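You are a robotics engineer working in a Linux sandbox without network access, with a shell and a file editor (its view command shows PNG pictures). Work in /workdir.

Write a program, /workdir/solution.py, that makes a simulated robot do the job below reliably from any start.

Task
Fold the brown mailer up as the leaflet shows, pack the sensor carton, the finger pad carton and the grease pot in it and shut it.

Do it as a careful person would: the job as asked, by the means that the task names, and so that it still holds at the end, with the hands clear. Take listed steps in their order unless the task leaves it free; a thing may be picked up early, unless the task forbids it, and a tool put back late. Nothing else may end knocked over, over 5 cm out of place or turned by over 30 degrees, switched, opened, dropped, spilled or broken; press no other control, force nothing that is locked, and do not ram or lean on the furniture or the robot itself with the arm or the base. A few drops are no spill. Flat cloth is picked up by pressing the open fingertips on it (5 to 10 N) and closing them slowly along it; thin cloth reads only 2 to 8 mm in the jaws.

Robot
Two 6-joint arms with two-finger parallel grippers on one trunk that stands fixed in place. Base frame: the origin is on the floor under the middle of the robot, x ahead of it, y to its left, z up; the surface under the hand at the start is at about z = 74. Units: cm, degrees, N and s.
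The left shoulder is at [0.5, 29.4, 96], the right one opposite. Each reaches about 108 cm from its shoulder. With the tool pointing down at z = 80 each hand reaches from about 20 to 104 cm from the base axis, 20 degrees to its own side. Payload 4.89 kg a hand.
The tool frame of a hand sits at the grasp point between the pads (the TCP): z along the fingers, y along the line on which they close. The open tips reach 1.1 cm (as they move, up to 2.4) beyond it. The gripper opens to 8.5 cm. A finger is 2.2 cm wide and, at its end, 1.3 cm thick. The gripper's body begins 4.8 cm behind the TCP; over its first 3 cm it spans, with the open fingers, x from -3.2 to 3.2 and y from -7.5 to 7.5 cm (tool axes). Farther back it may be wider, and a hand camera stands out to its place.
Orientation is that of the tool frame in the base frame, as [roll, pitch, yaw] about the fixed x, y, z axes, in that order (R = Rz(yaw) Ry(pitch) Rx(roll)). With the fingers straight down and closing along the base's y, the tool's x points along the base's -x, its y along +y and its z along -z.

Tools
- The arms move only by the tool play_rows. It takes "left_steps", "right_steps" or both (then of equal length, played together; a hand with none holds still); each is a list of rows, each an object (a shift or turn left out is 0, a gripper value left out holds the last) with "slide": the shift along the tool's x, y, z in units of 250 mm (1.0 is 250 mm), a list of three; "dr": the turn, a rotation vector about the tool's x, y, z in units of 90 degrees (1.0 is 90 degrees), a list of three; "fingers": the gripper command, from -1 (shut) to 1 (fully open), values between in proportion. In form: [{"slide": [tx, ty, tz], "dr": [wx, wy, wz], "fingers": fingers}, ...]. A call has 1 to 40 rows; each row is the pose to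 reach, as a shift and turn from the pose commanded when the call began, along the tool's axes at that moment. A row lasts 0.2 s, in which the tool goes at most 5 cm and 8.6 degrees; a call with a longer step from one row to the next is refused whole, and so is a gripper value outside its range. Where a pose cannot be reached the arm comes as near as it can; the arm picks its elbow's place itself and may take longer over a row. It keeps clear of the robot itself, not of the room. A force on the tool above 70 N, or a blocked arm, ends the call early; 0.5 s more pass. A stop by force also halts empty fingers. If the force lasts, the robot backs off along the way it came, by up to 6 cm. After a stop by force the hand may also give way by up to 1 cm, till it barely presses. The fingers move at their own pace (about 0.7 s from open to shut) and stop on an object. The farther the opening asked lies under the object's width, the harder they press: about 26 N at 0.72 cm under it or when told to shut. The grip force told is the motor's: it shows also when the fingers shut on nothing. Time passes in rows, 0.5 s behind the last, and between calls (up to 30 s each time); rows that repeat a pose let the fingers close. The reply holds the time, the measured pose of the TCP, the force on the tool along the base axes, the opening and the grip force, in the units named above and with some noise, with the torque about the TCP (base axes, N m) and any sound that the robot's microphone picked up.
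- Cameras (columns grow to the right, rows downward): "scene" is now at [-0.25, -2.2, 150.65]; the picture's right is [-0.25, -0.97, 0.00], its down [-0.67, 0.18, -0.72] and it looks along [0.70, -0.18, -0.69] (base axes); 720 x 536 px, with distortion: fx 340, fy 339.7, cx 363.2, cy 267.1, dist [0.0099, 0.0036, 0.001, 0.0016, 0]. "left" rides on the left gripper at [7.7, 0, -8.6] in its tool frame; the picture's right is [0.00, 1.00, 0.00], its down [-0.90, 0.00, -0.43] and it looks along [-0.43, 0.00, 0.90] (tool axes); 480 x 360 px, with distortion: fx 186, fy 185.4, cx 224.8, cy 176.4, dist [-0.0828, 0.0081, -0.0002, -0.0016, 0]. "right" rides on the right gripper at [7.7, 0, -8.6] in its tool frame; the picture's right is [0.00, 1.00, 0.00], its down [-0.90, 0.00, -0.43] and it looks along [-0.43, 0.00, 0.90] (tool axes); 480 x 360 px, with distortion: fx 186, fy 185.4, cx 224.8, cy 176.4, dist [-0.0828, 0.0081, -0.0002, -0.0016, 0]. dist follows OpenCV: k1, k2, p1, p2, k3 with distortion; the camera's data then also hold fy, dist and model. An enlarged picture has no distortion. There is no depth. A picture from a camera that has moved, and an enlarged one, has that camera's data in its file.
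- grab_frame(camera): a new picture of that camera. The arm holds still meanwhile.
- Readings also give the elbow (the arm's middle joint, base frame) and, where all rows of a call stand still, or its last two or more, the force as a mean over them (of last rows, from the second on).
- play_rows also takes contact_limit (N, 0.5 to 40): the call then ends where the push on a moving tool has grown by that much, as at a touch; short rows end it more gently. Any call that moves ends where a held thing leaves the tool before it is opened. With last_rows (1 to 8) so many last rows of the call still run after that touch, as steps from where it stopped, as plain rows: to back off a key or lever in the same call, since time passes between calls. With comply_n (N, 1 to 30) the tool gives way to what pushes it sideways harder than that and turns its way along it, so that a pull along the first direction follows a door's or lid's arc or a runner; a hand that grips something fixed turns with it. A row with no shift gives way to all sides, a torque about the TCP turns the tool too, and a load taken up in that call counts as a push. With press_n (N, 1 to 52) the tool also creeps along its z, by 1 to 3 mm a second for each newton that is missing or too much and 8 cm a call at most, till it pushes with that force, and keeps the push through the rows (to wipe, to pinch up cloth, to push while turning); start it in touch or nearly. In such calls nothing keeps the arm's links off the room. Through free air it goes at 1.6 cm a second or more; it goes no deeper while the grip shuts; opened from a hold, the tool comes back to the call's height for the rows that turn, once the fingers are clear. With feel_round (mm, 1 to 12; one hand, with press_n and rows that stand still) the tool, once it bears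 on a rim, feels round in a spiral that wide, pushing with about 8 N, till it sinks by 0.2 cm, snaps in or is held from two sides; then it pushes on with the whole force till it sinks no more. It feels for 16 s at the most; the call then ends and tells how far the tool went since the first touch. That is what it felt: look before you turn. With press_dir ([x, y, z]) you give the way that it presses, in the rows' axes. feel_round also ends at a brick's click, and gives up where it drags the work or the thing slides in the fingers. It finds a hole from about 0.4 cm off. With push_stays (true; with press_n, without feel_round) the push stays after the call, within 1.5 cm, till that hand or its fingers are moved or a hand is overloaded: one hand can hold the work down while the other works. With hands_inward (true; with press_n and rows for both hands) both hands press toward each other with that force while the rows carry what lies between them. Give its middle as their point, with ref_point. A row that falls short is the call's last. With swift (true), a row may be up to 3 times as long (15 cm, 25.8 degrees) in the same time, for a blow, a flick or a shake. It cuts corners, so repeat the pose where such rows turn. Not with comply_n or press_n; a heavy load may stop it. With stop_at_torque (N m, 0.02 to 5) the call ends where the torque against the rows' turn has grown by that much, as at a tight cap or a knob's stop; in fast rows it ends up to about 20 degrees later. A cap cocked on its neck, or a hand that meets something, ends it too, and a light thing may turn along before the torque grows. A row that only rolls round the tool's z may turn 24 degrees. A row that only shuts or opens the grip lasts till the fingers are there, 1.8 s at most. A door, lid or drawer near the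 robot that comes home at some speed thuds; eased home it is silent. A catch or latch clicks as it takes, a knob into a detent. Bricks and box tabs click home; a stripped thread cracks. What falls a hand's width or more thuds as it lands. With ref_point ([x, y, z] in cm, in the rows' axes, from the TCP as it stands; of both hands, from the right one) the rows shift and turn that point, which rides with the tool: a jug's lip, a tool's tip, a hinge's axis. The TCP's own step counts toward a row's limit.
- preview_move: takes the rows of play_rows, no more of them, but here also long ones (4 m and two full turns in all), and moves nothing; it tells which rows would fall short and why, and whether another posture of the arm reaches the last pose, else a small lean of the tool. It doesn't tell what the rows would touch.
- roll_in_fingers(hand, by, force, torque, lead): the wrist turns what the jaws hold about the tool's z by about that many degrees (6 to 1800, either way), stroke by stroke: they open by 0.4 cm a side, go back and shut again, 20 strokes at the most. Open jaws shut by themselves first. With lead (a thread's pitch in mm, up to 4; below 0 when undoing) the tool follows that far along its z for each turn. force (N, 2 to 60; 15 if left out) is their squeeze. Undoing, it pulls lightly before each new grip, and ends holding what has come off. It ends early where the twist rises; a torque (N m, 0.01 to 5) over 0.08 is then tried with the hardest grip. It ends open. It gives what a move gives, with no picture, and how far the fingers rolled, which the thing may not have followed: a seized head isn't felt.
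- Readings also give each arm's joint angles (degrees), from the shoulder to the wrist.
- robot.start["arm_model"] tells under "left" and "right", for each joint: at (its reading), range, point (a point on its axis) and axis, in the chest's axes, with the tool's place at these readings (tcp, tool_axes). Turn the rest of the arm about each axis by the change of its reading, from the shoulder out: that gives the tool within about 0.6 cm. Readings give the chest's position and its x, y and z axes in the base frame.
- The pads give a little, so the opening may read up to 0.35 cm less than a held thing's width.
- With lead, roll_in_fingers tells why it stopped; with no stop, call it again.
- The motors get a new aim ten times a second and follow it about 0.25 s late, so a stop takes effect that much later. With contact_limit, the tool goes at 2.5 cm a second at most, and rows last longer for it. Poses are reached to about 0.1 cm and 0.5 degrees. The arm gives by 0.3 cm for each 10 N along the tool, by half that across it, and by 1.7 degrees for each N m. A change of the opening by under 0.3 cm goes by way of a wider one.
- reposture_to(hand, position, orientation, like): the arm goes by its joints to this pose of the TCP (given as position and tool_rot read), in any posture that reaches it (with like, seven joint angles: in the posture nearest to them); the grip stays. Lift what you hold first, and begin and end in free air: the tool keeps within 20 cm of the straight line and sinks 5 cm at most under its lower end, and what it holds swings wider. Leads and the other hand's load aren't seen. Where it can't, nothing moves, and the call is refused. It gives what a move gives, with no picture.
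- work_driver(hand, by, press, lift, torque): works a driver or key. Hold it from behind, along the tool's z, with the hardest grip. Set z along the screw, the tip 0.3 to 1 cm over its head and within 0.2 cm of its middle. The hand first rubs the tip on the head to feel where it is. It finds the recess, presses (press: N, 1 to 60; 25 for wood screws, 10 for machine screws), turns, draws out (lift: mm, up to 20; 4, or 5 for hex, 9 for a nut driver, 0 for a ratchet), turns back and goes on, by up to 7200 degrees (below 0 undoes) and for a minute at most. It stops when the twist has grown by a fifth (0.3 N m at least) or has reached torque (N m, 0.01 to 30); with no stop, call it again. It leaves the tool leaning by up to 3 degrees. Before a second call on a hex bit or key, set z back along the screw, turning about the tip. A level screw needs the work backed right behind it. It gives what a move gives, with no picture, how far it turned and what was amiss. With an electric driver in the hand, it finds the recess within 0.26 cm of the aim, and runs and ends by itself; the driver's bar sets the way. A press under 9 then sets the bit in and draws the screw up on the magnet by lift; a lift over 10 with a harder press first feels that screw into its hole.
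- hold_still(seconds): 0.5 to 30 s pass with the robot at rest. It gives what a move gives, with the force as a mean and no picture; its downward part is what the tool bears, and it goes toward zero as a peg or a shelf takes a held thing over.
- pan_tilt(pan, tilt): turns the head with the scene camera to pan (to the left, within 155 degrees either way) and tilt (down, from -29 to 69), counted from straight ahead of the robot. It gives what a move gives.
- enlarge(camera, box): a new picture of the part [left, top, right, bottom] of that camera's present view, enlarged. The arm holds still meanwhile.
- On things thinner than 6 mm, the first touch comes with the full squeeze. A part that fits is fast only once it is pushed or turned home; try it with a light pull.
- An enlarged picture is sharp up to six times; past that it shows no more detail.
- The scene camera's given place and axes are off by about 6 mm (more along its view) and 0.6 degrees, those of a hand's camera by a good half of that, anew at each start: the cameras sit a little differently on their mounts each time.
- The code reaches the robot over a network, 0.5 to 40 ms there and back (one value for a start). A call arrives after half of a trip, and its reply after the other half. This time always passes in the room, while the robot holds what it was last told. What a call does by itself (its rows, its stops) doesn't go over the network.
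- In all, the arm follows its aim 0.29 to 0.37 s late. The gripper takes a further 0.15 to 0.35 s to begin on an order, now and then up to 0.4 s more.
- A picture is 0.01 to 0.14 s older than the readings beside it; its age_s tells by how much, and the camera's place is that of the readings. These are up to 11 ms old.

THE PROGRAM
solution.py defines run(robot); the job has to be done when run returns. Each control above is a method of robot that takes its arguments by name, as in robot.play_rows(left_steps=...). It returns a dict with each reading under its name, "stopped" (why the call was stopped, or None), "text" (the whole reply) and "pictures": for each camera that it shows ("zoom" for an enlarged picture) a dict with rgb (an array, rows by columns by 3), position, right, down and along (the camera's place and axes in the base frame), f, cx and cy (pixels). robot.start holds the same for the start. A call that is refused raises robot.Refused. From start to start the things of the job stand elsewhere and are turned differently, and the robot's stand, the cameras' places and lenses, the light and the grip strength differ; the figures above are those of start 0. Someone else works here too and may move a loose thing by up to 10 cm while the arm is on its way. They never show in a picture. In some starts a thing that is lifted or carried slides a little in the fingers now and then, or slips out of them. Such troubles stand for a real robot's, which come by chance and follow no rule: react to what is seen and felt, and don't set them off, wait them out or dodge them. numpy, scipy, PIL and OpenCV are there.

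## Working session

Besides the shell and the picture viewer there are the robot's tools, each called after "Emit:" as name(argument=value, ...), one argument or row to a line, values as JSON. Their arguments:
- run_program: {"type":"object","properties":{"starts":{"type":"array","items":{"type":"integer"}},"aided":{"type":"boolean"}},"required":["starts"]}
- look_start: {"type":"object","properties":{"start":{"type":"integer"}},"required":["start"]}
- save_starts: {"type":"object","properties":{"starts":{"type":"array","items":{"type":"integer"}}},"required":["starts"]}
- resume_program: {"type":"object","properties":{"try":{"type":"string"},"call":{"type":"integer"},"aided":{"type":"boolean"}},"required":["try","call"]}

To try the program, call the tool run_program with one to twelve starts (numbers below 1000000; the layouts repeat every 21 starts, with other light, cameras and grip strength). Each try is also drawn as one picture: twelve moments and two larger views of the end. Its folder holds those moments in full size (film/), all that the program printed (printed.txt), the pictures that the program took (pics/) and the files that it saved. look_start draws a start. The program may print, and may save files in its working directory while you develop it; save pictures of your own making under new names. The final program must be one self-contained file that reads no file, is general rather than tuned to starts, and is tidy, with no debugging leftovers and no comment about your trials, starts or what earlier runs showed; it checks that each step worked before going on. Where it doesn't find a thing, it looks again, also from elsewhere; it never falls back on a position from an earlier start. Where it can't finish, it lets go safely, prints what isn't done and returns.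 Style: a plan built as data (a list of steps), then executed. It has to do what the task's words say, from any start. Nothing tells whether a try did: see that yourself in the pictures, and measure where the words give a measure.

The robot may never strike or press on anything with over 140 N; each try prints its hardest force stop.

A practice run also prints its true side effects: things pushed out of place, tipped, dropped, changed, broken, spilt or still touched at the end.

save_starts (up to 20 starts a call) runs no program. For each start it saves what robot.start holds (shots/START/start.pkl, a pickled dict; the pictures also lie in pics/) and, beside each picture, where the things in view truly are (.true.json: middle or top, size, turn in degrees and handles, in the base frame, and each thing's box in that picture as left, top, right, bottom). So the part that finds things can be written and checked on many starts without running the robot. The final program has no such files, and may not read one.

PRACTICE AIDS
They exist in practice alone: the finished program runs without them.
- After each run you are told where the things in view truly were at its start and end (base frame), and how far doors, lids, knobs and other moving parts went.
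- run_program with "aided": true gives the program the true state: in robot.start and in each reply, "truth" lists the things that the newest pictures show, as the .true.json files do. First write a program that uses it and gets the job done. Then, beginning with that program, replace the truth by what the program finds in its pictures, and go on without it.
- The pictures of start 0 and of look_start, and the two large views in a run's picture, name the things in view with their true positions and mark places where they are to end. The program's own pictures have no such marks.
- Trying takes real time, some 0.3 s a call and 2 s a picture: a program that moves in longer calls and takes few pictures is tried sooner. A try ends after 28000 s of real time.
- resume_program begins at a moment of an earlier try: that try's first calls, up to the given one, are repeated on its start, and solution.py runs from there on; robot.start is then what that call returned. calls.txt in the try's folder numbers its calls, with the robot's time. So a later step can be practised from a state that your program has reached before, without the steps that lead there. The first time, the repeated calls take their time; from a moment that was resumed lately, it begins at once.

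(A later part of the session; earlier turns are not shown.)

```bash
cd /workdir && cat src/a_geom.py src/b_poses.py
```

```text
"""Folds the brown mailer, packs the two cartons and the grease pot in it and shuts it.

Lengths are in cm, angles in degrees and forces in N. The mailer's frame has its origin on the table under the middle
of the mailer's floor, u along the long walls and v toward the lid. A side is 1 (right) or -1 (left); it names a hand
and, once the mailer faces the robot, the end of the mailer that this hand works on.
"""
import itertools
import math
from collections import namedtuple

import cv2
import numpy as np
from scipy import ndimage
from scipy.spatial.transform import Rotation


class Trouble(Exception):
    """A move or a step did not do what it should."""


# ---------------------------------------------------------------------------------------------------------- geometry

UP = np.array([0., 0., 1.])
FRONT = (0, -1)
NAMES = {1: 'right', -1: 'left'}
TABLE_HEIGHT = 74.


def sin(deg):
    return np.sin(np.radians(deg))


def cos(deg):
    return np.cos(np.radians(deg))


def heading(vector):
    return math.degrees(math.atan2(vector[1], vector[0]))


def wrap(deg, period=360):
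    return (deg + period / 2) % period - period / 2


def unit(vector):
    return np.asarray(vector, float) / np.linalg.norm(vector)


def turn(axis, deg):
    """The rotation matrix about an axis."""
    return cv2.Rodrigues(unit(axis) * math.radians(deg))[0]


def rotation_between(a, b):
    """The rotation vector, along the axes a, that turns them into the axes b."""
    return Rotation.from_matrix(a.T @ b).as_rotvec(degrees=True)


class Frame(namedtuple('Frame', 'x y z yaw')):
    """An upright frame, given in the robot's base frame."""

    @property
    def origin(self):
        return np.array(self[:3])

    @property
    def axes(self):
        return turn(UP, self.yaw)

    def point(self, local):
        return self.origin + np.asarray(local) @ self.axes.T

    def local(self, point):
        return (np.asarray(point) - self.origin) @ self.axes

    def place(self, pose):
        return Pose(self.point(pose.p), self.axes @ pose.R, pose.opening)


def tip_length(opening):
    """How far the finger ends reach beyond the grasp point."""
    return math.sqrt(5.715 ** 2 - (opening / 2 - .6) ** 2) - 3.283


class Pose(namedtuple('Pose', 'p R opening')):
    """A hand's grasp point, its tool axes and the opening of its fingers."""

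    @property
    def tip(self):
        return self.p + self.R[:, 2] * tip_length(self.opening)

    def shifted(self, shift):
        return self._replace(p=self.p + shift)

    def raised(self, height):
        return self.shifted(UP * max(0., height - self.tip[2]))

    def backed(self, distance):
        return self.shifted(-self.R[:, 2] * distance)

    def toward(self, other, part):
        rotation = Rotation.from_rotvec(rotation_between(self.R, other.R) * part, degrees=True).as_matrix()
        return Pose(self.p + (other.p - self.p) * part, self.R @ rotation, other.opening)


def attitude(camera, lean=0., toward=None):
    """Tool axes with the fingers down and the camera on a given side; the wrist then leans toward a direction."""
    x = unit([*camera[:2], 0])
    upright = np.column_stack([x, np.cross(x, UP), -UP])
    return turn(np.cross(UP, x if toward is None else [*toward[:2], 0]), lean) @ upright


def tip_at(point, R, opening=0., offset=(0, 0)):
    """The pose whose finger ends, or a spot beside their middle, are at a point."""
    return Pose(np.asarray(point, float) - R @ [*offset, tip_length(opening)], R, opening)


# ------------------------------------------------------------------------------------------------- the things' shapes

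CARD = .15
Panel = namedtuple('Panel', 'parent crease axis outline')


def cut_blank():
    """The mailer's panels, each with a point and the axis of its crease and its outline on the flat blank."""
    def whole(half):
        return half + [(-u, v) for u, v in half[::-1]]

    ear = [(8.85, 5.3), (13.15, 5.3), (13.55, 5.75), (13.55, 8.5), (11.05, 10.), (8.85, 10.15)]
    wing = [(8.27, 10.6), (9.5, 11.), (10.5, 11.85), (11.9, 13.6), (12.7, 15.), (12.7, 18.45), (8.27, 20.)]
    panels = {
        'floor': Panel(None, None, None, whole([(9.08, -5.1), (9.08, 5.1)])),
        'front wall': Panel('floor', (0, -5.1), (-1, 0), whole([(8.85, -5.1), (8.85, -10.3), (1.1, -10.3), (.6, -9.4)])),
        'back wall': Panel('floor', (0, 5.1), (1, 0), whole([(8.85, 5.1), (8.85, 10.28)])),
        'lid': Panel('back wall', (0, 10.28), (1, 0), whole([(8.27, 10.28), (8.27, 20.25)])),
        'tuck flap': Panel('lid', (0, 20.25), (1, 0),
                           whole([(7.9, 20.25), (7.9, 22.9), (7.6, 24.), (6.8, 24.8), (5.7, 25.1)])),
    }
    for side, end in NAMES.items():
        for name, parent, outline in (
                ('front ear', 'front wall', [(u, -v) for u, v in ear]),
                ('back ear', 'back wall', ear),
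                ('lid wing', 'lid', wing),
                ('outer wall', 'floor', [(9.08, -5.22), (14.28, -5.22), (14.28, 5.22), (9.08, 5.22)]),
                ('wall top', f'{end} outer wall', [(14.28, -4.95), (14.76, -4.95), (14.76, 4.95), (14.28, 4.95)]),
                ('inner wall', f'{end} wall top', [(14.76, -4.95), (19.85, -4.63), (19.85, 4.63), (14.76, 4.95)])):
            mirrored = [(side * u, v) for u, v in outline]
            panels[f'{end} {name}'] = Panel(parent, mirrored[0], (0, -side), mirrored)
    return panels


def dotted(corners, spacing=.5):
    """Points all round a polygon."""
    corners = np.asarray(corners, float)
    return np.vstack([np.linspace(a, b, 1 + int(np.linalg.norm(b - a) / spacing), endpoint=False)
                      for a, b in zip(corners, np.roll(corners, -1, 0))])


PANELS = cut_blank()
OUTLINES = {name: dotted([(u, v, CARD / 2) for u, v in panel.outline]) for name, panel in PANELS.items()}
BLANK = np.vstack(list(OUTLINES.values()))[::4]


def mailer_faces(folds):
    """The outlines of the mailer's panels in its own frame, for the angles of its creases."""
    placed = {'floor': (np.eye(3), np.zeros(3))}
    for name, panel in PANELS.items():
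        if panel.parent:
            R, shift = placed[panel.parent]
            crease, fold = np.array([*panel.crease, CARD / 2]), turn([*panel.axis, 0], folds.get(name, 0.))
            placed[name] = (R @ fold, R @ (crease - fold @ crease) + shift)
    return [OUTLINES[name] @ R.T + shift for name, (R, shift) in placed.items()]


class Item(namedtuple('Item', 'name colour width length height round')):
    """A thing to pack; its frame lies under its middle, with the first axis across its width."""

    def faces(self):
        if self.round:
            plan = [(cos(a), sin(a)) for a in range(0, 360, 20)]
        else:
            plan = [(1, 1), (-1, 1), (-1, -1), (1, -1)]
        foot = np.array([(x * self.width / 2, y * self.length / 2, 0.) for x, y in plan])
        top = foot + UP * self.height
        walls = zip(foot, np.roll(foot, 1, 0), np.roll(top, 1, 0), top)
        return [dotted(face, .3) for face in (top, *walls)]


SENSOR = Item('sensor carton', 'blue', 4., 6., 2.2, False)
FINGER_PADS = Item('finger pad carton', 'yellow', 3.6, 5.4, 2., False)
POT = Item('grease pot', 'red', 4., 4., 2.4, True)
ITEMS = (SENSOR, FINGER_PADS, POT)


# ------------------------------------------------------------------------------------------------- the robot's shape

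Posture = namedtuple('Posture', 'spare roll links')


def arm_base(side):
    return np.array([6., -42. * side, 96.])


def posture(side, pose):
    """An arm at a pose: its reach to spare, its wrist's roll, and its links as (one end, other end, radius)."""
    base, along = arm_base(side), pose.R[:, 2]
    wrist = pose.p - 24.2 * along
    out = wrist - base
    pan = heading(out) - side * math.degrees(math.asin(min(1., 13.4 / math.hypot(*out[:2]))))
    ahead, left = np.array([cos(pan), sin(pan), 0.]), np.array([-sin(pan), cos(pan), 0.])
    outward, last = -side * left, unit(np.cross(along, left))
    bend = wrist - 10 * last
    forearm = bend + 12.7 * outward
    x, z = (forearm - base) @ ahead, forearm[2] - base[2]
    span = math.hypot(x, z)
    lift = math.atan2(z, x) + math.acos(np.clip((42.5 ** 2 + span ** 2 - 39.2 ** 2) / (85 * span), -1, 1))
    elbow = base + 42.5 * (ahead * math.cos(lift) + UP * math.sin(lift)) - .7 * outward
    roll = math.degrees(math.atan2(np.cross(last, pose.R[:, 0]) @ along, -last @ pose.R[:, 0]))
    links = [(base - 13.8 * outward, elbow - 13.1 * outward, 5.8), (elbow - 13.1 * outward, elbow, 5.8),
             (elbow, forearm, 4.4), (forearm + 2 * outward, bend, 4.4), (bend - 2.5 * last, wrist, 4.4),
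             (wrist - 2.5 * along, pose.p - 11 * along, 4.3)]
    return Posture(81.7 - span, roll, links)


def hand_balls(pose):
    """Balls (x, y, z, radius) that fill a gripper and its camera."""
    tip, half = tip_length(pose.opening), pose.opening / 2
    balls = [(0, 0, -8.5, 3.9), (0, 0, -5.5, 2.2), (7.7, 0, -9.3, 2.4), (5, 0, -11, 1.6), (-4.2, 0, -7.8, 2),
             (-4.2, 0, -10, 2)]
    for s in (1, -1):
        balls += [(7.7, s, -9.3, 2.2), (0, s * (half + .5), tip - 1, 1.2), (0, s * (half + .6), tip - 2.8, 1.3),
                  (0, s * (half + 1.6), tip - 5, 1.7), (0, s * 5.9, -3, 1.7), (0, s * 5.9, -5.3, 1.7),
                  (0, s * 5.6, -7.3, 1.7), (0, s * (half / 2 + 1), -4, 2)]
    balls = np.array(balls, float)
    return np.column_stack([pose.p + balls[:, :3] @ pose.R.T, balls[:, 3]])


def arm_balls(side, pose):
    """Balls that fill a whole arm."""
    chains = [np.linspace([*a, radius], [*b, radius], 2 + int(np.linalg.norm(b - a) / 3.5))
              for a, b, radius in posture(side, pose).links]
    return np.vstack([*chains, hand_balls(pose)])


def gap(balls, others):
    distances = np.linalg.norm(balls[:, None, :3] - others[None, :, :3], axis=2)
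    return (distances - balls[:, None, 3] - others[None, :, 3]).min()


def reachable(side, poses, spare=1.):
    """Whether an arm can pass through the poses without its wrist meeting a stop."""
    postures = [posture(side, pose) for pose in poses]
    rolls = np.array([each.roll for each in postures])
    return (min(each.spare for each in postures) >= spare and abs(rolls).max() <= 175 - 3 * min(spare, 2)
            and (abs(np.diff(rolls)) < 120).all())


# --------------------------------------------------------------------------------- hand poses, in the mailer's frame

BACK_WALL_AT_REST = 88.


def spoke(out, deg):
    """The direction that is turned up by an angle from a level one."""
    return np.array([out[0] * cos(deg), out[1] * cos(deg), sin(deg)])


def pushing(point, normal, R):
    """Closed fingers that touch the plane through a point from the side of its normal."""
    slant, half = (unit(normal) @ R)[:2], np.array([1.1, 1.3])
    corner = -half * np.clip(slant * 4, -1, 1)
    return tip_at(point + unit(normal) * (half @ abs(slant) + corner @ slant), R, 0., corner)


def standing(u, v, R):
    """Closed fingers with their lowest corner on the card."""
    return tip_at([u, v, CARD + 1.1 * abs(R[2, 0]) + 1.3 * abs(R[2, 1])], R)


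def aside(side):
    return tip_at([side * 19, -8, 14], attitude(FRONT))


def flap_holder(side, camera=1, lean=15., out=12.8):
    """Open fingertips on a side wall that still lies flat."""
    return tip_at([side * out, 0, CARD + 1.1 * sin(lean)], attitude([side * camera, 0], lean), 7.)


def rim_holder(side):
    """Closed fingers on the front end of a finished side wall."""
    return tip_at([side * 8.7, -3.6, 5.45], attitude([side, 0], 14), 0., (-1.1, 0))


def ridge(u, wall, lid):
    """A point of the tuck flap's crease, for the angles of back wall and lid to the table."""
    return np.array([u, 5.1, CARD / 2]) + 5.18 * spoke((0, 1), wall) + 9.97 * spoke((0, 1), lid)


def over_ridge(side, u, wall, lid, deep, lean=0., opening=0.):
    """Fingers astride the tuck flap's crease, their ends deep beyond it (or short of it, below 0)."""
    R = attitude([side, 0], lean, (0, 1))
    return tip_at(ridge(side * u, wall, lid) + R[:, 2] * deep, R, opening)


def on_tuck(side, lid, tuck, opening=0., short=1.4):
    return over_ridge(side, 3., BACK_WALL_AT_REST, lid, -short, 90. - lid - tuck, opening)


def on_lid(side, opening=0.):
    return tip_at(ridge(side * 3., BACK_WALL_AT_REST, 90) - UP, attitude([side, 0], 20), opening)


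def behind_ear(side, end, angle):
    """The finger behind an ear of the front (end -1) or back (end 1) wall, for the ear's angle."""
    along = np.array([side * cos(angle), -end * sin(angle), 0])
    normal = np.array([side * sin(angle), end * cos(angle), 0])
    if end < 0:
        swing = np.interp(angle, [-10, 20, 120], [-20, 10, 85])
        camera = [-side * cos(swing), -sin(swing)]
        R = attitude(camera, np.interp(angle, [60, 130], [18, 8]), normal)
    else:
        swing = np.interp(angle, [20, 120], [10, 85])
        camera = [side * cos(swing), -sin(swing)]
        R = attitude(camera, np.interp(angle, [0, 60, 120], [42, 30, 14]), np.add(camera, [side * .6, 0]))
    hinge = np.array([side * 8.85, end * 5.1, np.interp(angle, [130, 155], [2.3, 1.1])])
    return pushing(hinge + along * np.interp(angle, [40, 90], [3.3, 2.6]) + normal * CARD / 2, normal, R)


def ear_sweep(side, end):
    """The finger's way round an ear's edge and on, till the ear is bent well past square."""
    sweep = [behind_ear(side, end, angle) for angle in [*range(10, 161, 10), 165]]
    if end < 0:
        return [behind_ear(side, end, angle) for angle in range(-60, 10, 10)] + sweep
    return [sweep[0].shifted([side * du, dv, 0]) for du, dv in ((3.5, 5.7), (-1.1, 5.3), (-.2, 2.5))] + sweep


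def outer_pad(side, point, lean, opening):
    """Fingers that lean outward, with the lower edge of the outer pad at a point."""
    return tip_at(point + spoke((-side, 0), lean) * opening / 2, attitude(FRONT, lean, [side, 0]), opening)


def astride_wall(side, height, lean, opening, out=0.):
    """Open fingers over a side wall, the outer one against it."""
    return outer_pad(side, np.array([side * (9.37 + out), 1., height]), lean, opening)


def behind_wing(side, angle):
    along, normal = np.array([side * cos(angle), -sin(angle), 0]), np.array([side * sin(angle), cos(angle), 0])
    hinge = ridge(side * 8.27, BACK_WALL_AT_REST, 90) * (1, 1, 0) + UP * 11.6
    return pushing(hinge + along * 3.4 + normal * CARD / 2, normal, attitude(FRONT, 60, [side, 0]))


def behind_lid(side, lid, down, lean, opening):
    """Open fingers, the far one with its end on the outside of the lid, some way down from the tuck flap."""
    point = (ridge(side, BACK_WALL_AT_REST, lid) - down * spoke((0, 1), max(lid, 90 + lean))
             + CARD / 2 * spoke((0, 1), lid - 90))
    return tip_at(point - spoke((0, 1), lean) * opening / 2, attitude([side, 0], lean, FRONT), opening)


def across_corner(side, lid, tuck, down_lid, down_tuck):
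    """One finger's end on the outside of the lid and the other's on the outside of the tuck flap."""
    corner = ridge(side, BACK_WALL_AT_REST, lid)
    far = corner - down_lid * spoke((0, 1), lid) + CARD / 2 * spoke((0, 1), lid - 90)
    near = corner + down_tuck * spoke((0, 1), lid + tuck) + CARD / 2 * spoke((0, 1), lid + tuck - 90)
    R = attitude([side, 0], heading((far - near)[1:]), FRONT)
    return tip_at((far + near) / 2, R, float(np.linalg.norm(far - near)))
```

```bash
cd /workdir && cat src/c_eyes.py
```

```text
# ------------------------------------------------------------------------------------------------------------ seeing

CELL = .5
GRID = np.stack(np.meshgrid(np.arange(10, 135, CELL), np.arange(-110, 110, CELL), indexing='ij'), -1)


def on_grid(values, points):
    """Reads a map of the table's plane at points."""
    index = (np.asarray(points)[..., :2] - GRID[0, 0]) / CELL
    return ndimage.map_coordinates(values, np.moveaxis(index, -1, 0), order=1, mode='nearest')


def sample(image, pixels):
    pixels = np.clip(pixels, -9, 9999).astype(np.float32)
    return cv2.remap(image, pixels[..., 0], pixels[..., 1], cv2.INTER_LINEAR, borderMode=cv2.BORDER_CONSTANT)


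def painted(shape, polygons):
    mask = np.zeros(shape[:2], np.uint8)
    for polygon in polygons:
        cv2.fillPoly(mask, [np.round(np.clip(polygon, -9999, 9999) * 8).astype(np.int32)], 1, shift=3)
    return mask.astype(np.float32)


class View:
    """A picture with its camera's place. The mount is that camera's error: a shift and a turn along its own axes."""

    def __init__(self, camera, picture, mount, balls):
        self.camera, self.mount, self.lens = camera, mount, picture
        self.position = np.array(picture['position'], float)
        self.axes = np.column_stack([picture['right'], picture['down'], picture['along']])
        self.logs = np.log(cv2.GaussianBlur(np.asarray(picture['rgb'], np.float32), (0, 0), .8) + 10)
        self.tone = self.logs @ np.float32([1, .3, -1])
        self.clear = np.pad(np.ones(np.subtract(self.tone.shape, 4), np.float32), 2)
        centres = (balls[:, :3] - self.position) @ self.axes
        for centre, radius in zip(centres, balls[:, 3] * 1.2):
            if centre[2] > radius * 1.2:
                across = unit(np.cross(centre, (0, 1, 0)))
                rim = [centre + radius * (across * cos(a) + np.cross(unit(centre), across) * sin(a))
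                       for a in range(0, 360, 30)]
                self.clear *= 1 - painted(self.clear.shape, [self.pixels(np.array(rim))])

    def pixels(self, rays):
        x, y = (np.clip(rays[..., i] / np.maximum(rays[..., 2], .1), -1.9, 1.9) for i in (0, 1))
        lens = self.lens
        if lens.get('dist') is not None:
            k1, k2, p1, p2, k3 = lens['dist']
            r2 = x * x + y * y
            gain = 1 + r2 * (k1 + r2 * (k2 + r2 * k3))
            x, y = (x * gain + 2 * p1 * x * y + p2 * (r2 + 2 * x * x), y * gain + p1 * (r2 + 2 * y * y) + 2 * p2 * x * y)
        return np.stack([lens['cx'] + lens['f'] * x, lens['cy'] + lens.get('fy', lens['f']) * y], -1) - .5

    def project(self, points, mount=None):
        mount = self.mount if mount is None else mount
        return self.pixels(((points - self.position) @ self.axes - mount[:3]) @ cv2.Rodrigues(np.radians(mount[3:]))[0])

    def scale(self, points):
        """Pixels to a cm at the points."""
        return self.lens['f'] / np.maximum((points - self.position) @ self.axes[:, 2], 1.)

    def plane(self, height):
        """The pixels of the grid's points on a level plane."""
        return self.project(np.dstack([GRID, np.full(GRID.shape[:2], height)]))

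    def silhouette(self, faces):
        """Those of the faces' outline points that lie on the visible silhouette, and their outward normals."""
        outlines = [self.project(face) for face in faces]
        mask, pixels = painted(self.tone.shape, outlines), np.vstack(outlines)
        ahead = np.vstack([np.roll(outline, -1, 0) - outline for outline in outlines])
        behind = np.vstack([outline - np.roll(outline, 1, 0) for outline in outlines])
        lengths = np.linalg.norm(ahead, axis=1) + 1e-6
        normals = ahead[:, ::-1] * (1, -1) / lengths[:, None]
        straight = (ahead * behind).sum(1) > .9 * lengths * np.linalg.norm(behind, axis=1)
        steps = np.maximum(.12 * self.scale(np.vstack(faces)), 1.3)[:, None, None] * np.array([-3, -1, 1, 3])[:, None]
        probes = pixels[:, None] + normals[:, None] * steps
        inward = sample(mask, probes) @ [1, 1, -1, -1]
        keep = straight & (abs(inward) > 1.6) & (sample(self.clear, probes).min(1) > .5)
        return np.flatnonzero(keep), (normals * np.sign(inward)[:, None])[keep]

    def edges(self, image, points, normals, reach):
        """The pixels where an image falls off along the normals within reach of the points, and how steeply."""
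        if not len(points):
            return np.zeros((0, 2)), np.zeros(0)
        pixels, step = self.project(points), np.maximum(self.scale(points) * max(.05, reach / 25), .5)
        offsets = np.arange(-31, 32) * step[:, None]
        probes = pixels[:, None] + normals[:, None] * offsets[..., None]
        falls = -ndimage.gaussian_filter1d(sample(image, probes), 2., order=1, axis=1) * 5
        falls *= ndimage.minimum_filter1d(sample(self.clear, probes), 7, axis=1) > .99
        nearness = np.exp(-.5 * (offsets / (self.scale(points) * reach)[:, None]) ** 2)
        peaks = (falls >= np.roll(falls, 1, 1)) & (falls >= np.roll(falls, -1, 1))
        rows, best = np.arange(len(points)), np.argmax((np.tanh(falls / .25) * nearness * peaks)[:, 1:-1], 1) + 1
        before, peak, after = (falls[rows, best + k] for k in (-1, 0, 1))
        fine = np.clip((after - before) / (2 * (2 * peak - before - after) + 1e-6), -.5, .5)
        return pixels + normals * (offsets[rows, best] + fine * step)[:, None], np.maximum(peak, 0)


def fit_outline(views, images, model, guess, spread, reaches=(1.5, 1., .6, .4, .3, .3)):
    """Fits a model's values, each known to within a spread, so that its silhouette lies on the images' edges.

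    The model turns values into faces and the cameras' mounts. Gives the values and the part of the silhouette found.
    """
    guess, spread = np.append(guess, .05), np.append(spread, .05)
    values, support = guess.copy(), 0.
    for reach in reaches:
        faces, mounts = model(values[:-1])
        points, matches = np.vstack(faces), []
        for view, image in zip(views, images):
            view.mount = mounts.get(view.camera, view.mount)
            index, normals = view.silhouette(faces)
            matches.append((view, index, normals, *view.edges(image, points[index], normals, reach)))

        def misses(trial):
            outlines, trial_mounts = model(trial[:-1])
            dots = np.vstack(outlines)
            return np.concatenate([((found - seen.project(dots[which], trial_mounts.get(seen.camera))) * out).sum(1)
                                   / seen.scale(dots[which]) - trial[-1] for seen, which, out, found, _ in matches])

        strength = np.clip(np.concatenate([match[-1] for match in matches]) / .06 - .3, 0, 1)
        if len(strength) < 12:
            return guess[:-1], 0.
        miss = misses(values)
        slopes = np.column_stack([(misses(values + nudge) - miss) * 100 for nudge in np.diag(spread / 100)])
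        change = np.zeros(len(values))
        for _ in range(6):
            weights = strength / (1 + ((miss + slopes @ change) / (reach * .6)) ** 2) ** 2 / (reach * .6) ** 2
            normal = slopes.T @ (slopes * weights[:, None]) + np.eye(len(values))
            change = -np.linalg.solve(normal, slopes.T @ (weights * miss) + (values - guess) / spread)
        values += change * spread
        support = np.mean(strength * (abs(miss + slopes @ change) < .25))
    return values[:-1], support


def search_mailer(views, folds, height, near=None):
    """Searches the table's plane for the mailer's silhouette, everywhere or round a frame."""
    def slope(image):
        smooth = cv2.GaussianBlur(image, (0, 0), 1.)
        return np.array([cv2.Sobel(smooth, cv2.CV_32F, *order) / 8 for order in ((1, 0), (0, 1))])

    field = 0
    for view in views:
        pixels = view.plane(height)
        slopes = slope(sample(view.tone, pixels)) * cv2.erode(sample(view.clear, pixels), np.ones((5, 5)))
        field = field + slopes / (np.hypot(*slopes) + .03)
    centre = Frame(0, 0, height, 0) if near is None else near
    eye = views[0].position - centre.origin
    allowed = True if near is None else np.linalg.norm(GRID - near[:2], axis=2) < 14
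    faces, best = mailer_faces(folds), (-np.inf, None)
    for yaw in centre.yaw + (np.arange(0, 360, 4) if near is None else np.arange(-44, 45, 4)):
        turned = [face @ turn(UP, yaw).T for face in faces]
        shadows = [eye + (face - eye) * (eye[2] / (eye[2] - face[:, 2:])) for face in turned]
        kernels = slope(painted((161, 161), [shadow[:, 1::-1] / CELL + 80 for shadow in shadows]))
        scores = sum(cv2.filter2D(part, -1, kernel) for part, kernel in zip(field, kernels)) * allowed
        if scores.max() > best[0]:
            best = (scores.max(), Frame(*GRID[np.unravel_index(scores.argmax(), scores.shape)], height, yaw))
    return best[1]


def fit_mailer(views, frame, folds, loose=(), **options):
    """Refines the mailer's frame and the angles of its loose creases; also gives the part of its silhouette found."""
    def unpack(values):
        return Frame(*values[:2], frame.z, values[2]), {**folds, **dict(zip(loose, values[3:]))}

    def model(values):
        trial, angles = unpack(values)
        return [trial.point(face) for face in mailer_faces(angles)], {}

    guess = [frame.x, frame.y, frame.yaw, *(folds.get(name, 0.) for name in loose)]
    values, support = fit_outline(views, [view.tone for view in views], model, guess, [2, 2, 5] + [8] * len(loose),
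                                  **options)
    return *unpack(values), support


def footprint(frame, folds):
    """The map of the table's plane under the mailer."""
    return painted(GRID.shape, [((frame.point(face)[:, :2] - GRID[0, 0]) / CELL)[:, ::-1]
                                for face in mailer_faces(folds)]) > 0


def distance_to(cells):
    return ndimage.distance_transform_edt(~cells) * CELL


def against_table(view, bare, height):
    """A view's red, blue and brightness, as logarithms relative to the cells of the map where the table is bare."""
    pixels = view.plane(height)
    seen = bare & (sample(view.clear, pixels) > .99)
    logs = view.logs - np.median(sample(view.logs, pixels)[seen] if seen.sum() > 100 else view.logs.reshape(-1, 3), 0)
    return logs[..., 0] - logs[..., 1], logs[..., 2] - logs[..., 1], logs[..., 1]


def near_sides(votes, frame):
    """The map of what lies behind those two edges of the table that face the robot."""
    steps = np.arange(-75, 75.)
    square, best = np.stack(np.meshgrid(steps, steps, [0], indexing='ij'), -1)[:, :, 0], (-np.inf, None)
    for yaw in heading(frame) - np.arange(0, 90, 1.):
        corner = frame._replace(yaw=yaw)
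        sums = np.pad(on_grid(votes, corner.point(square)).cumsum(0).cumsum(1), ((1, 0), (1, 0)))
        far, left = 90, 90
        for _ in range(2):
            inner = sums[far, left] - sums[:75, [left]] - sums[far, :75] + sums[:75, :75]
            near, right = np.unravel_index(inner.argmax(), inner.shape)
            outer = sums[76:, 76:] - sums[near, 76:] - sums[76:, [right]] + sums[near, right]
            far, left = np.add(np.unravel_index(outer.argmax(), outer.shape), 76)
        if outer.max() > best[0]:
            best = (outer.max(), Frame(*corner.point([near - 75.5, right - 75.5, 0]), yaw))
    return (((GRID - best[1][:2]) @ best[1].axes[:2, :2]) > 0).all(2)


def map_table(views, frame):
    """Maps the free part of the table top, the place of the flat blank included."""
    beside = distance_to(footprint(frame, {}))
    votes = 0
    for view in views:
        pixels = view.plane(frame.z)
        red, blue, light = (sample(image, pixels) for image in against_table(view, abs(beside - 4) < 2, frame.z))
        seen = sample(view.clear, pixels) > .99
        plain = ((abs(cv2.GaussianBlur(red - blue, (0, 0), 1.)) < .09) & (light > -.55) & (light < .25)
                 & (ndimage.gaussian_gradient_magnitude(light, 1.) < .03))
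        labels = ndimage.label(ndimage.binary_opening(plain & seen, np.ones((4, 4))) | (beside < 3))[0]
        joined = (labels == labels[beside == 0].max()) & (plain | (beside < 2))
        votes = votes + np.where(ndimage.binary_dilation(joined, iterations=2), 1., np.where(plain, -.4, -1.)) * seen
    top = ((votes > 0) | (beside < 2)) & near_sides(np.clip(votes, -1, 1), frame)
    labels = ndimage.label(ndimage.binary_closing(top, np.ones((3, 3))))[0]
    return labels == labels[beside == 0].max()


def item_images(view, item, bare, height):
    """How much each pixel has an item's colour, and how much it has that colour or belongs to its pale top."""
    red, blue, light = against_table(view, bare, height)
    bright = np.clip(light / .2 - .6, 0, 1)
    strength = {'red': red - .05 + np.minimum(blue + .08, 0), 'blue': (blue - red) * .9,
                'yellow': (-blue - 1.7 * abs(red)) * (1.6 + 2.6 * bright)}[item.colour]
    colour = np.clip(strength / .25 - .3, 0, 1) * view.clear
    pale = bright * np.clip(1.7 - (red - blue) / .06, 0, 1) * view.clear
    body = colour if item.round else np.minimum(colour + pale, 1)
    return colour, np.maximum(body, ndimage.binary_fill_holes(body > .5))


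def find_item(view, item, bare, height, region):
    """Looks for an item in a region of the map; gives how well it fits, from 0 to 1, and its frame."""
    colour, body = item_images(view, item, bare, height)
    blobs = cv2.GaussianBlur(sample(colour, view.plane(height + item.height / 2)), (0, 0), 1.8 / CELL)
    peaks = (blobs == ndimage.maximum_filter(blobs, 9)) & (blobs > .04) & region
    faces, found = item.faces(), (0., None)
    corners = np.array([face[0] for face in faces[1:]])
    corners = np.vstack([corners, corners + UP * item.height])
    steps = np.arange(-9, 9.1, .2)

    def model(values):
        return [Frame(*values[:2], height, values[2]).point(face) for face in faces], {}

    for x, y in GRID[peaks][np.argsort(-blobs[peaks])[:6]]:
        centre = np.array([x, y, height + item.height / 2])
        pixel, scale = view.project(centre), view.scale(centre)
        window = pixel + np.stack(np.meshgrid(steps, steps), -1) * scale
        shows, clear, tinted = (sample(image, window) > .5 for image in (body, view.clear, colour))
        shows = ndimage.binary_closing(shows, np.ones((4, 4))) & (ndimage.distance_transform_edt(~tinted) < 17)
        labels = ndimage.label(shows)[0]
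        blob = np.isin(labels, labels[30:61, 30:61][tinted[30:61, 30:61]]) & (labels > 0)
        weights = np.where(clear, 1., .3) * np.where(tinted, 1.5, np.where(blob, .6, 1.))

        def match(frame):
            """The overlap of the blob with the item's silhouette."""
            hull = cv2.convexHull(((view.project(frame.point(corners)) - pixel) / scale * 5 + 45).astype(np.float32))
            inside = painted(blob.shape, [hull[:, 0]]) > 0
            return weights[inside & blob].sum() / weights[inside | blob].sum()

        best = Frame(x, y, height, 0.)
        for step in (1.2, .6, .3):
            best = max((Frame(best.x + dx, best.y + dy, height, yaw) for dx in (-step, 0, step) for dy in (-step, 0, step)
                        for yaw in range(0, 1 if item.round else 180, 15)), key=match)
        values, _ = fit_outline([view], [body], model, [best.x, best.y, best.yaw], [1, 1, 15], (.6, .4, .3))
        refined = Frame(*values[:2], height, values[2])
        best = refined if match(refined) > match(best) - .05 else best
        found = max(found, (match(best), best), key=lambda each: each[0])
    return found
```

```bash
cd /workdir && cat src/d_rig.py src/e_plans.py
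```

```text
# ------------------------------------------------------------------------------------------------------------ moving

def stepped(start, poses, speed=4.5, spin=8.):
    """The rows from a start through the poses, with at most speed cm and spin degrees from one to the next."""
    rows = []
    for pose in poses:
        count = max(np.linalg.norm(pose.p - start.p) / speed, np.linalg.norm(rotation_between(start.R, pose.R)) / spin)
        count = max(1, math.ceil(count - 1e-6))
        rows += [start.toward(pose, (k + 1) / count) for k in range(count)]
        start = pose
    return rows


def crossing(side, start, goal):
    """The waypoints from one pose to another that keep the wrist's roll inside its range."""
    middle = (start.p + goal.p) / 2
    unwound = Pose(middle, attitude(arm_base(side) - middle), goal.opening)
    return [goal] if reachable(side, stepped(start, [goal]), 0.) else [unwound, goal]


class Rig:
    """The robot's two arms and its cameras, in the base frame."""

    def __init__(self, robot):
        self.robot, self.reading = robot, robot.start
        self.aims = {side: self.pose(side) for side in NAMES}
        self.lenses = dict(robot.start['pictures'])
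        self.lens_poses = dict(self.aims)
        self.mounts = {camera: np.zeros(6) for camera in self.lenses}
        self.clicks = 0

    def pose(self, side):
        name = NAMES[side]
        R = Rotation.from_euler('xyz', self.reading[f'{name}_tool_rot'], degrees=True).as_matrix()
        return Pose(np.array(self.reading[f'{name}_position'], float), R, min(self.reading[f'{name}_opening'], 8.5))

    def force(self, side):
        return np.array(self.reading[f'{NAMES[side]}_wrist_force'], float)

    def call(self, tool, **arguments):
        try:
            reply = getattr(self.robot, tool)(**arguments)
        except self.robot.Refused as refusal:
            raise Trouble(f'{tool} was refused: {refusal}') from refusal
        if 'left_position' in reply:
            self.reading = reply
        self.clicks += reply['text'].count('click')
        noted(self, tool, reply)  #D
        return reply

    def sync(self, side):
        """Takes the hand's measured pose as the one that the next rows start from."""
        self.aims[side] = self.pose(side)._replace(opening=self.aims[side].opening)

    def is_safe(self, paths):
        """Whether the arms can follow the paths without meeting each other."""
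        poses = dict(self.aims)
        for k in range(max(map(len, paths.values()))):
            poses.update({side: path[k] for side, path in paths.items() if k < len(path)})
            if gap(*(arm_balls(side, pose) for side, pose in poses.items())) < -.8:
                return False
        return all(reachable(side, path, 0.) for side, path in paths.items())

    def play(self, paths, **options):
        """Plays each hand's rows; gives the reason if they were stopped."""
        if not self.is_safe(paths):
            unsafe(self, paths)  #D
            raise Trouble('the arms cannot take that way')
        length = max(map(len, paths.values()))
        paths = {side: path + path[-1:] * (length - len(path)) for side, path in paths.items()}
        for first in range(0, length, 40):
            steps = {}
            for side, path in paths.items():
                aim = self.aims[side]
                steps[f'{NAMES[side]}_steps'] = [
                    {'slide': ((pose.p - aim.p) @ aim.R / 25).tolist(), 'dr': (rotation_between(aim.R, pose.R) / 90).tolist(),
                     **({} if options else {'fingers': float(np.clip(pose.opening / 4.25 - 1, -1, 1))})}
                    for pose in path[first:first + 40]]
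                self.aims[side] = path[first:first + 40][-1]
            stopped = self.call('play_rows', **steps, **options)['stopped']
            if stopped or 'press_n' in options:
                for side in paths:
                    self.sync(side)
            if stopped:
                return stopped
        return None

    def move(self, side, poses, speed=4.5, spin=8., hold=0, **options):
        rows = stepped(self.aims[side], poses, speed, spin)
        return self.play({side: rows + rows[-1:] * hold}, **options)

    def route(self, side, goal, height):
        """The three legs of a way that goes up to a height, across, and down to a goal."""
        start = self.aims[side]
        up, over = start.raised(height), goal.raised(height)
        return stepped(start, [up]), stepped(up, crossing(side, up, over)), stepped(over, [goal], 3.5) + [goal] * 2

    def travel(self, goals, height):
        """Takes hands through free air to their goals: together if they can, else in turn."""
        legs = {side: self.route(side, goal, height) for side, goal in goals.items()}
        lengths = np.max([list(map(len, route)) for route in legs.values()], 0)
        paths = {side: [row for leg, length in zip(route, lengths) for row in leg + leg[-1:] * (length - len(leg))]
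                 for side, route in legs.items()}
        if len(goals) > 1 and not self.is_safe(paths):
            for side in sorted(goals, key=lambda each: not self.is_safe({each: paths[each]})):
                self.travel({side: goals[side]}, height)
        elif self.play(paths):
            raise Trouble('a hand met something on its way')
        for side in goals:
            self.sync(side)

    def wait(self, seconds):
        self.call('hold_still', seconds=seconds)

    def touch(self, side, depth=3., force=3.):
        """Lowers a hand till it touches something."""
        if not self.move(side, [self.aims[side].shifted(-UP * depth)], .15, contact_limit=force):
            raise Trouble('there was nothing under the fingers')

    def pressing(self, side, force):
        """The options of a call in which a hand presses straight down."""
        return {'press_n': force, 'press_dir': (-UP @ self.aims[side].R).tolist()}

    def hold_down(self, side, force=42., preload=np.zeros(3)):
        """Lowers a hand onto the card and leaves it pressing there, with no sideways push but the preload."""
        self.touch(side)
        options = dict(self.pressing(side, force), push_stays=True)
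        inward = unit((arm_base(side) - self.aims[side].p) * (1, 1, 0))
        self.move(side, [self.aims[side].shifted(inward * .2)], .06, hold=4, **options)
        sideways = (self.force(side) - preload) * (1, 1, 0)
        if np.linalg.norm(sideways) > 3:
            self.move(side, [self.aims[side].shifted(sideways / 40)], .06, hold=2, **options)

    def let_go(self, side):
        """Lifts a hand that presses on something."""
        above = self.aims[side].shifted(UP * 3.6)
        if self.move(side, [above], .6, hold=2):
            self.move(side, [above], .6, hold=2)
        self.sync(side)

    def view(self, camera, picture):
        balls = np.vstack([arm_balls(side, self.pose(side)) for side in NAMES])
        seen(self, camera, picture, balls)  #D
        return View(camera, picture, self.mounts[camera], balls)

    def grab(self, camera):
        self.lenses[camera] = self.call('grab_frame', camera=camera)['pictures'][camera]
        self.lens_poses.update({side: self.pose(side) for side, name in NAMES.items() if name == camera})
        return self.view(camera, self.lenses[camera])

    def face(self, point):
        """Turns the head toward a point and takes a picture."""
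        offset = np.subtract(point[:3], self.lenses['scene']['position'])
        self.call('pan_tilt', pan=heading(offset), tilt=min(heading((math.hypot(*offset[:2]), -offset[2])), 69.))
        return self.grab('scene')

    def zoom(self, camera, points):
        """An enlarged picture of the part of a camera's view that holds the points."""
        lens = self.lenses[camera]
        for side, name in NAMES.items():
            if name == camera:
                then, now = self.lens_poses[side], self.pose(side)
                points = then.p + (points - now.p) @ now.R @ then.R.T
        pixels = View(camera, lens, self.mounts[camera], np.zeros((0, 4))).project(points)
        whole = np.array(lens['rgb'].shape[1::-1])
        half = whole / 2 * np.clip((np.ptp(pixels, axis=0) / whole).max(), 1 / 6, 1)
        centre = np.clip((pixels.min(0) + pixels.max(0)) / 2, half, whole - half)
        box = [int(edge) for edge in (*(centre - half), *(centre + half))]
        return self.view(camera, self.call('enlarge', camera=camera, box=box)['pictures']['zoom'])


# ---------------------------------------------------------------------------------------------------------- planning

def shortfall(values, wanted):
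    return np.maximum(wanted - np.asarray(values), 0)


def depth_in(cells):
    """How deep each cell lies inside the marked ones; below 0 outside."""
    return distance_to(~cells) - distance_to(cells)


class Table:
    """The free part of the table top, what stands on it, and where the items were last seen."""

    def __init__(self, top, items):
        self.items = items
        self.bare = top
        for frame in items.values():
            top = top | (np.linalg.norm(GRID - frame[:2], axis=2) < 6.5) & (self.hull(self.bare) > 0)
        top = ndimage.binary_closing(top, np.ones((5, 5)))
        self.room = depth_in(top)
        self.inside = self.hull(top)
        self.clearance = depth_in(top | (self.inside < 3))

    @staticmethod
    def hull(cells):
        return depth_in(painted(cells.shape, [cv2.convexHull(cv2.findNonZero(cells.astype(np.uint8)))[:, 0]]) > 0)

    def headroom(self, balls, height):
        """The least gap between balls and what stands on the table, taken to rise steeply from its foot."""
        above = np.maximum(balls[:, 2] - balls[:, 3] - height - 5, 0)
        return (on_grid(self.clearance, balls) - balls[:, 3] + above * .5).min()


def near_side(frame):
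    return 1 if frame.y < 15 else -1


def choose_work_frame(table, frame):
    """The place where the blank lies on free table, facing the robot, and both hands reach all round it."""
    near = near_side(frame)
    stretches = [(side, pose) for side in NAMES for pose in (
        ear_sweep(side, 1)[0], ear_sweep(side, 1)[1], ear_sweep(side, -1)[0], astride_wall(side, 11, 45, 4.5, 9),
        outer_pad(side, np.array([side * 20.6, -2.5, 9]), 5, 5.), behind_wing(side, 0), on_lid(side))]
    stretches += [(near, pushing(np.array([near, 26, 12.]), (0, 1, 0), attitude(FRONT)))]
    footing = np.array([(u, v, 0) for u, v in ((-14, -5), (14, -5), (-20, -2.5), (20, -2.5), (2.6 * near, -11))])
    elbow_room = np.array([(u, 28.5, 0) for u in (-3, 0, 3)] + [(u, v, 0) for u in (-24, 24) for v in (-4, 2)])
    choices = []
    for x, y, slant in itertools.product(np.arange(46, 72, 1.), np.arange(10, 35, 1.), (10, 15, 20, 25)):
        trial = Frame(x, -near * y, frame.z, -90 - near * slant)
        cost = (.7 * shortfall(on_grid(table.room, trial.point(BLANK)).min(), 2.)
                + 3 * shortfall(on_grid(table.room, trial.point(footing)).min(), 2.)
                + 2 * shortfall(on_grid(table.clearance, trial.point(np.vstack([BLANK, elbow_room]))).min(), 3.)
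                + .15 * abs(slant - 15) + .3 * shortfall(26, y) + .02 * math.dist(trial[:2], frame[:2]))
        choices.append((cost, trial))
    best = (np.inf, None)
    for cost, trial in sorted(choices):
        if cost > best[0]:
            break
        spare = min(posture(side, trial.place(pose)).spare for side, pose in stretches)
        best = min(best, (cost + shortfall(spare, 5.) + 5 * shortfall(spare, 2.), trial))
    return best[1]


def slide_path(start, pivot, spin, goal):
    """The blank's frames as its middle is slid to a pivot, it is turned there, and it is slid on to a goal."""
    middle = np.array([0, 4.5, 0])
    first, last = start.point(middle)[:2], goal.point(middle)[:2]
    stages = np.array([[*first, 0], [*pivot, 0], [*pivot, spin], [*last, spin]])
    rows = np.vstack([np.linspace(a, b, 2 + int(np.linalg.norm((b - a) / (3, 3, 10))))[1:]
                      for a, b in zip(stages, stages[1:])])
    return [Frame(*Frame(x, y, start.z, start.yaw + turned).point(-middle), start.yaw + turned) for x, y, turned in rows]


def choose_slide(table, start, goal):
    """The best way to slide the blank to a goal: its frames, the hand, and that hand's pose on the blank."""
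    spin = wrap(goal.yaw - start.yaw)
    spins = [spin] if abs(spin) < 130 else [spin, spin - math.copysign(360, spin)]
    centre = (start.point([0, 4.5, 0]) + goal.point([0, 4.5, 0]))[:2] / 2
    choices = []
    for dx, dy, spin in itertools.product(np.arange(-16, 17, 2.), np.arange(-16, 17, 2.), spins):
        path = slide_path(start, centre + (dx, dy), spin, goal)
        points = np.array([frame.point(BLANK[::3]) for frame in path])
        cost = (shortfall(on_grid(table.clearance, points), 2.).max(1).sum()
                + .4 * shortfall(on_grid(table.room, points), .5).max(1).sum() + .1 * len(path))
        choices.append((cost, path))
    for _, path in sorted(choices):
        grips = []
        for side, end, camera in itertools.product(NAMES, NAMES, (1, -1)):
            pose = flap_holder(end, camera, 0., 11.7)._replace(opening=8.2)
            poses = [start.place(pose.raised(14))] + [frame.place(pose) for frame in path]
            if reachable(side, poses, 1.5):
                grips.append((min(posture(side, each).spare for each in poses[::3]), side, pose))
        if grips:
            return path, *max(grips, key=lambda grip: grip[0])[1:]
    raise Trouble('no hand can slide the blank to where it can be folded')


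def choose_grasp(item, frame, table, obstacles, upright=False):
    """The hand and pose that take an item with the least lean, clear of the table and of obstacles (balls)."""
    if item.round:
        grips = [(0, frame.yaw + turned, item.width) for turned in range(0, 360, 20)]
    else:
        grips = [(abs(off) + 12 * (turned % 180 > 0), frame.yaw + turned + off, (item.width, item.length)[turned % 180 > 0])
                 for turned in range(0, 360, 90) for off in (0, -10, 10, -20, 20) if not upright or turned % 180 == off == 0]
    choices = []
    for (cost, closing, width), side, lean in itertools.product(grips, NAMES, (0,) if upright else range(0, 61, 10)):
        camera, home = np.array([-sin(closing), cos(closing), 0]), arm_base(side) - frame.origin
        R = attitude(camera, lean, camera * math.copysign(1, camera @ home))
        pose = tip_at(frame.origin + UP * ((.8 if item.round else .35) + 1.1 * sin(lean)), R, width)._replace(opening=min(width + 2.6, 8.5))
        cost += lean * .7 + np.linalg.norm(home) * .1 + 3 * (1 - camera @ unit(home))
        choices.append((cost, side, pose))
    best = (np.inf, None)
    for cost, side, wide in sorted(choices, key=lambda choice: choice[0]):
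        if cost < best[0] and reachable(side, [wide.backed(10), wide, wide.shifted(UP * 4)], 1.):
            for pose in (wide, wide._replace(opening=wide.opening - 1.4)):
                balls = hand_balls(pose)
                body = balls[balls[:, 3] > 1.5]
                total = cost + 20 * shortfall(table.headroom(balls, frame.z), .5) + 8 * (pose is not wide)
                if (total < best[0] and (body[:, 2] - body[:, 3]).min() > frame.z + .3
                        and all(gap(hand_balls(pose.backed(back)), obstacles) > 0 for back in (0, 3, 6))):
                    best = (total, (side, pose))
    return best[1]


def choose_parking(item, table, side, taken):
    """A free spot near an item that a hand reaches upright, away from the taken cells and the other items."""
    room = np.minimum(np.minimum(table.room, table.inside - 1), distance_to(taken))
    for other, frame in table.items.items():
        if other != item:
            room = np.minimum(room, np.linalg.norm(GRID - frame[:2], axis=2) - 4)
    reach = np.linalg.norm(GRID - arm_base(side)[:2], axis=2)
    cost = (10 * shortfall(room, 6.5) + 10 * shortfall(87, reach) + 10 * shortfall(reach, 34)
            + .3 * np.linalg.norm(GRID - table.items[item][:2], axis=2))
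    return GRID[np.unravel_index(cost.argmin(), cost.shape)]
```

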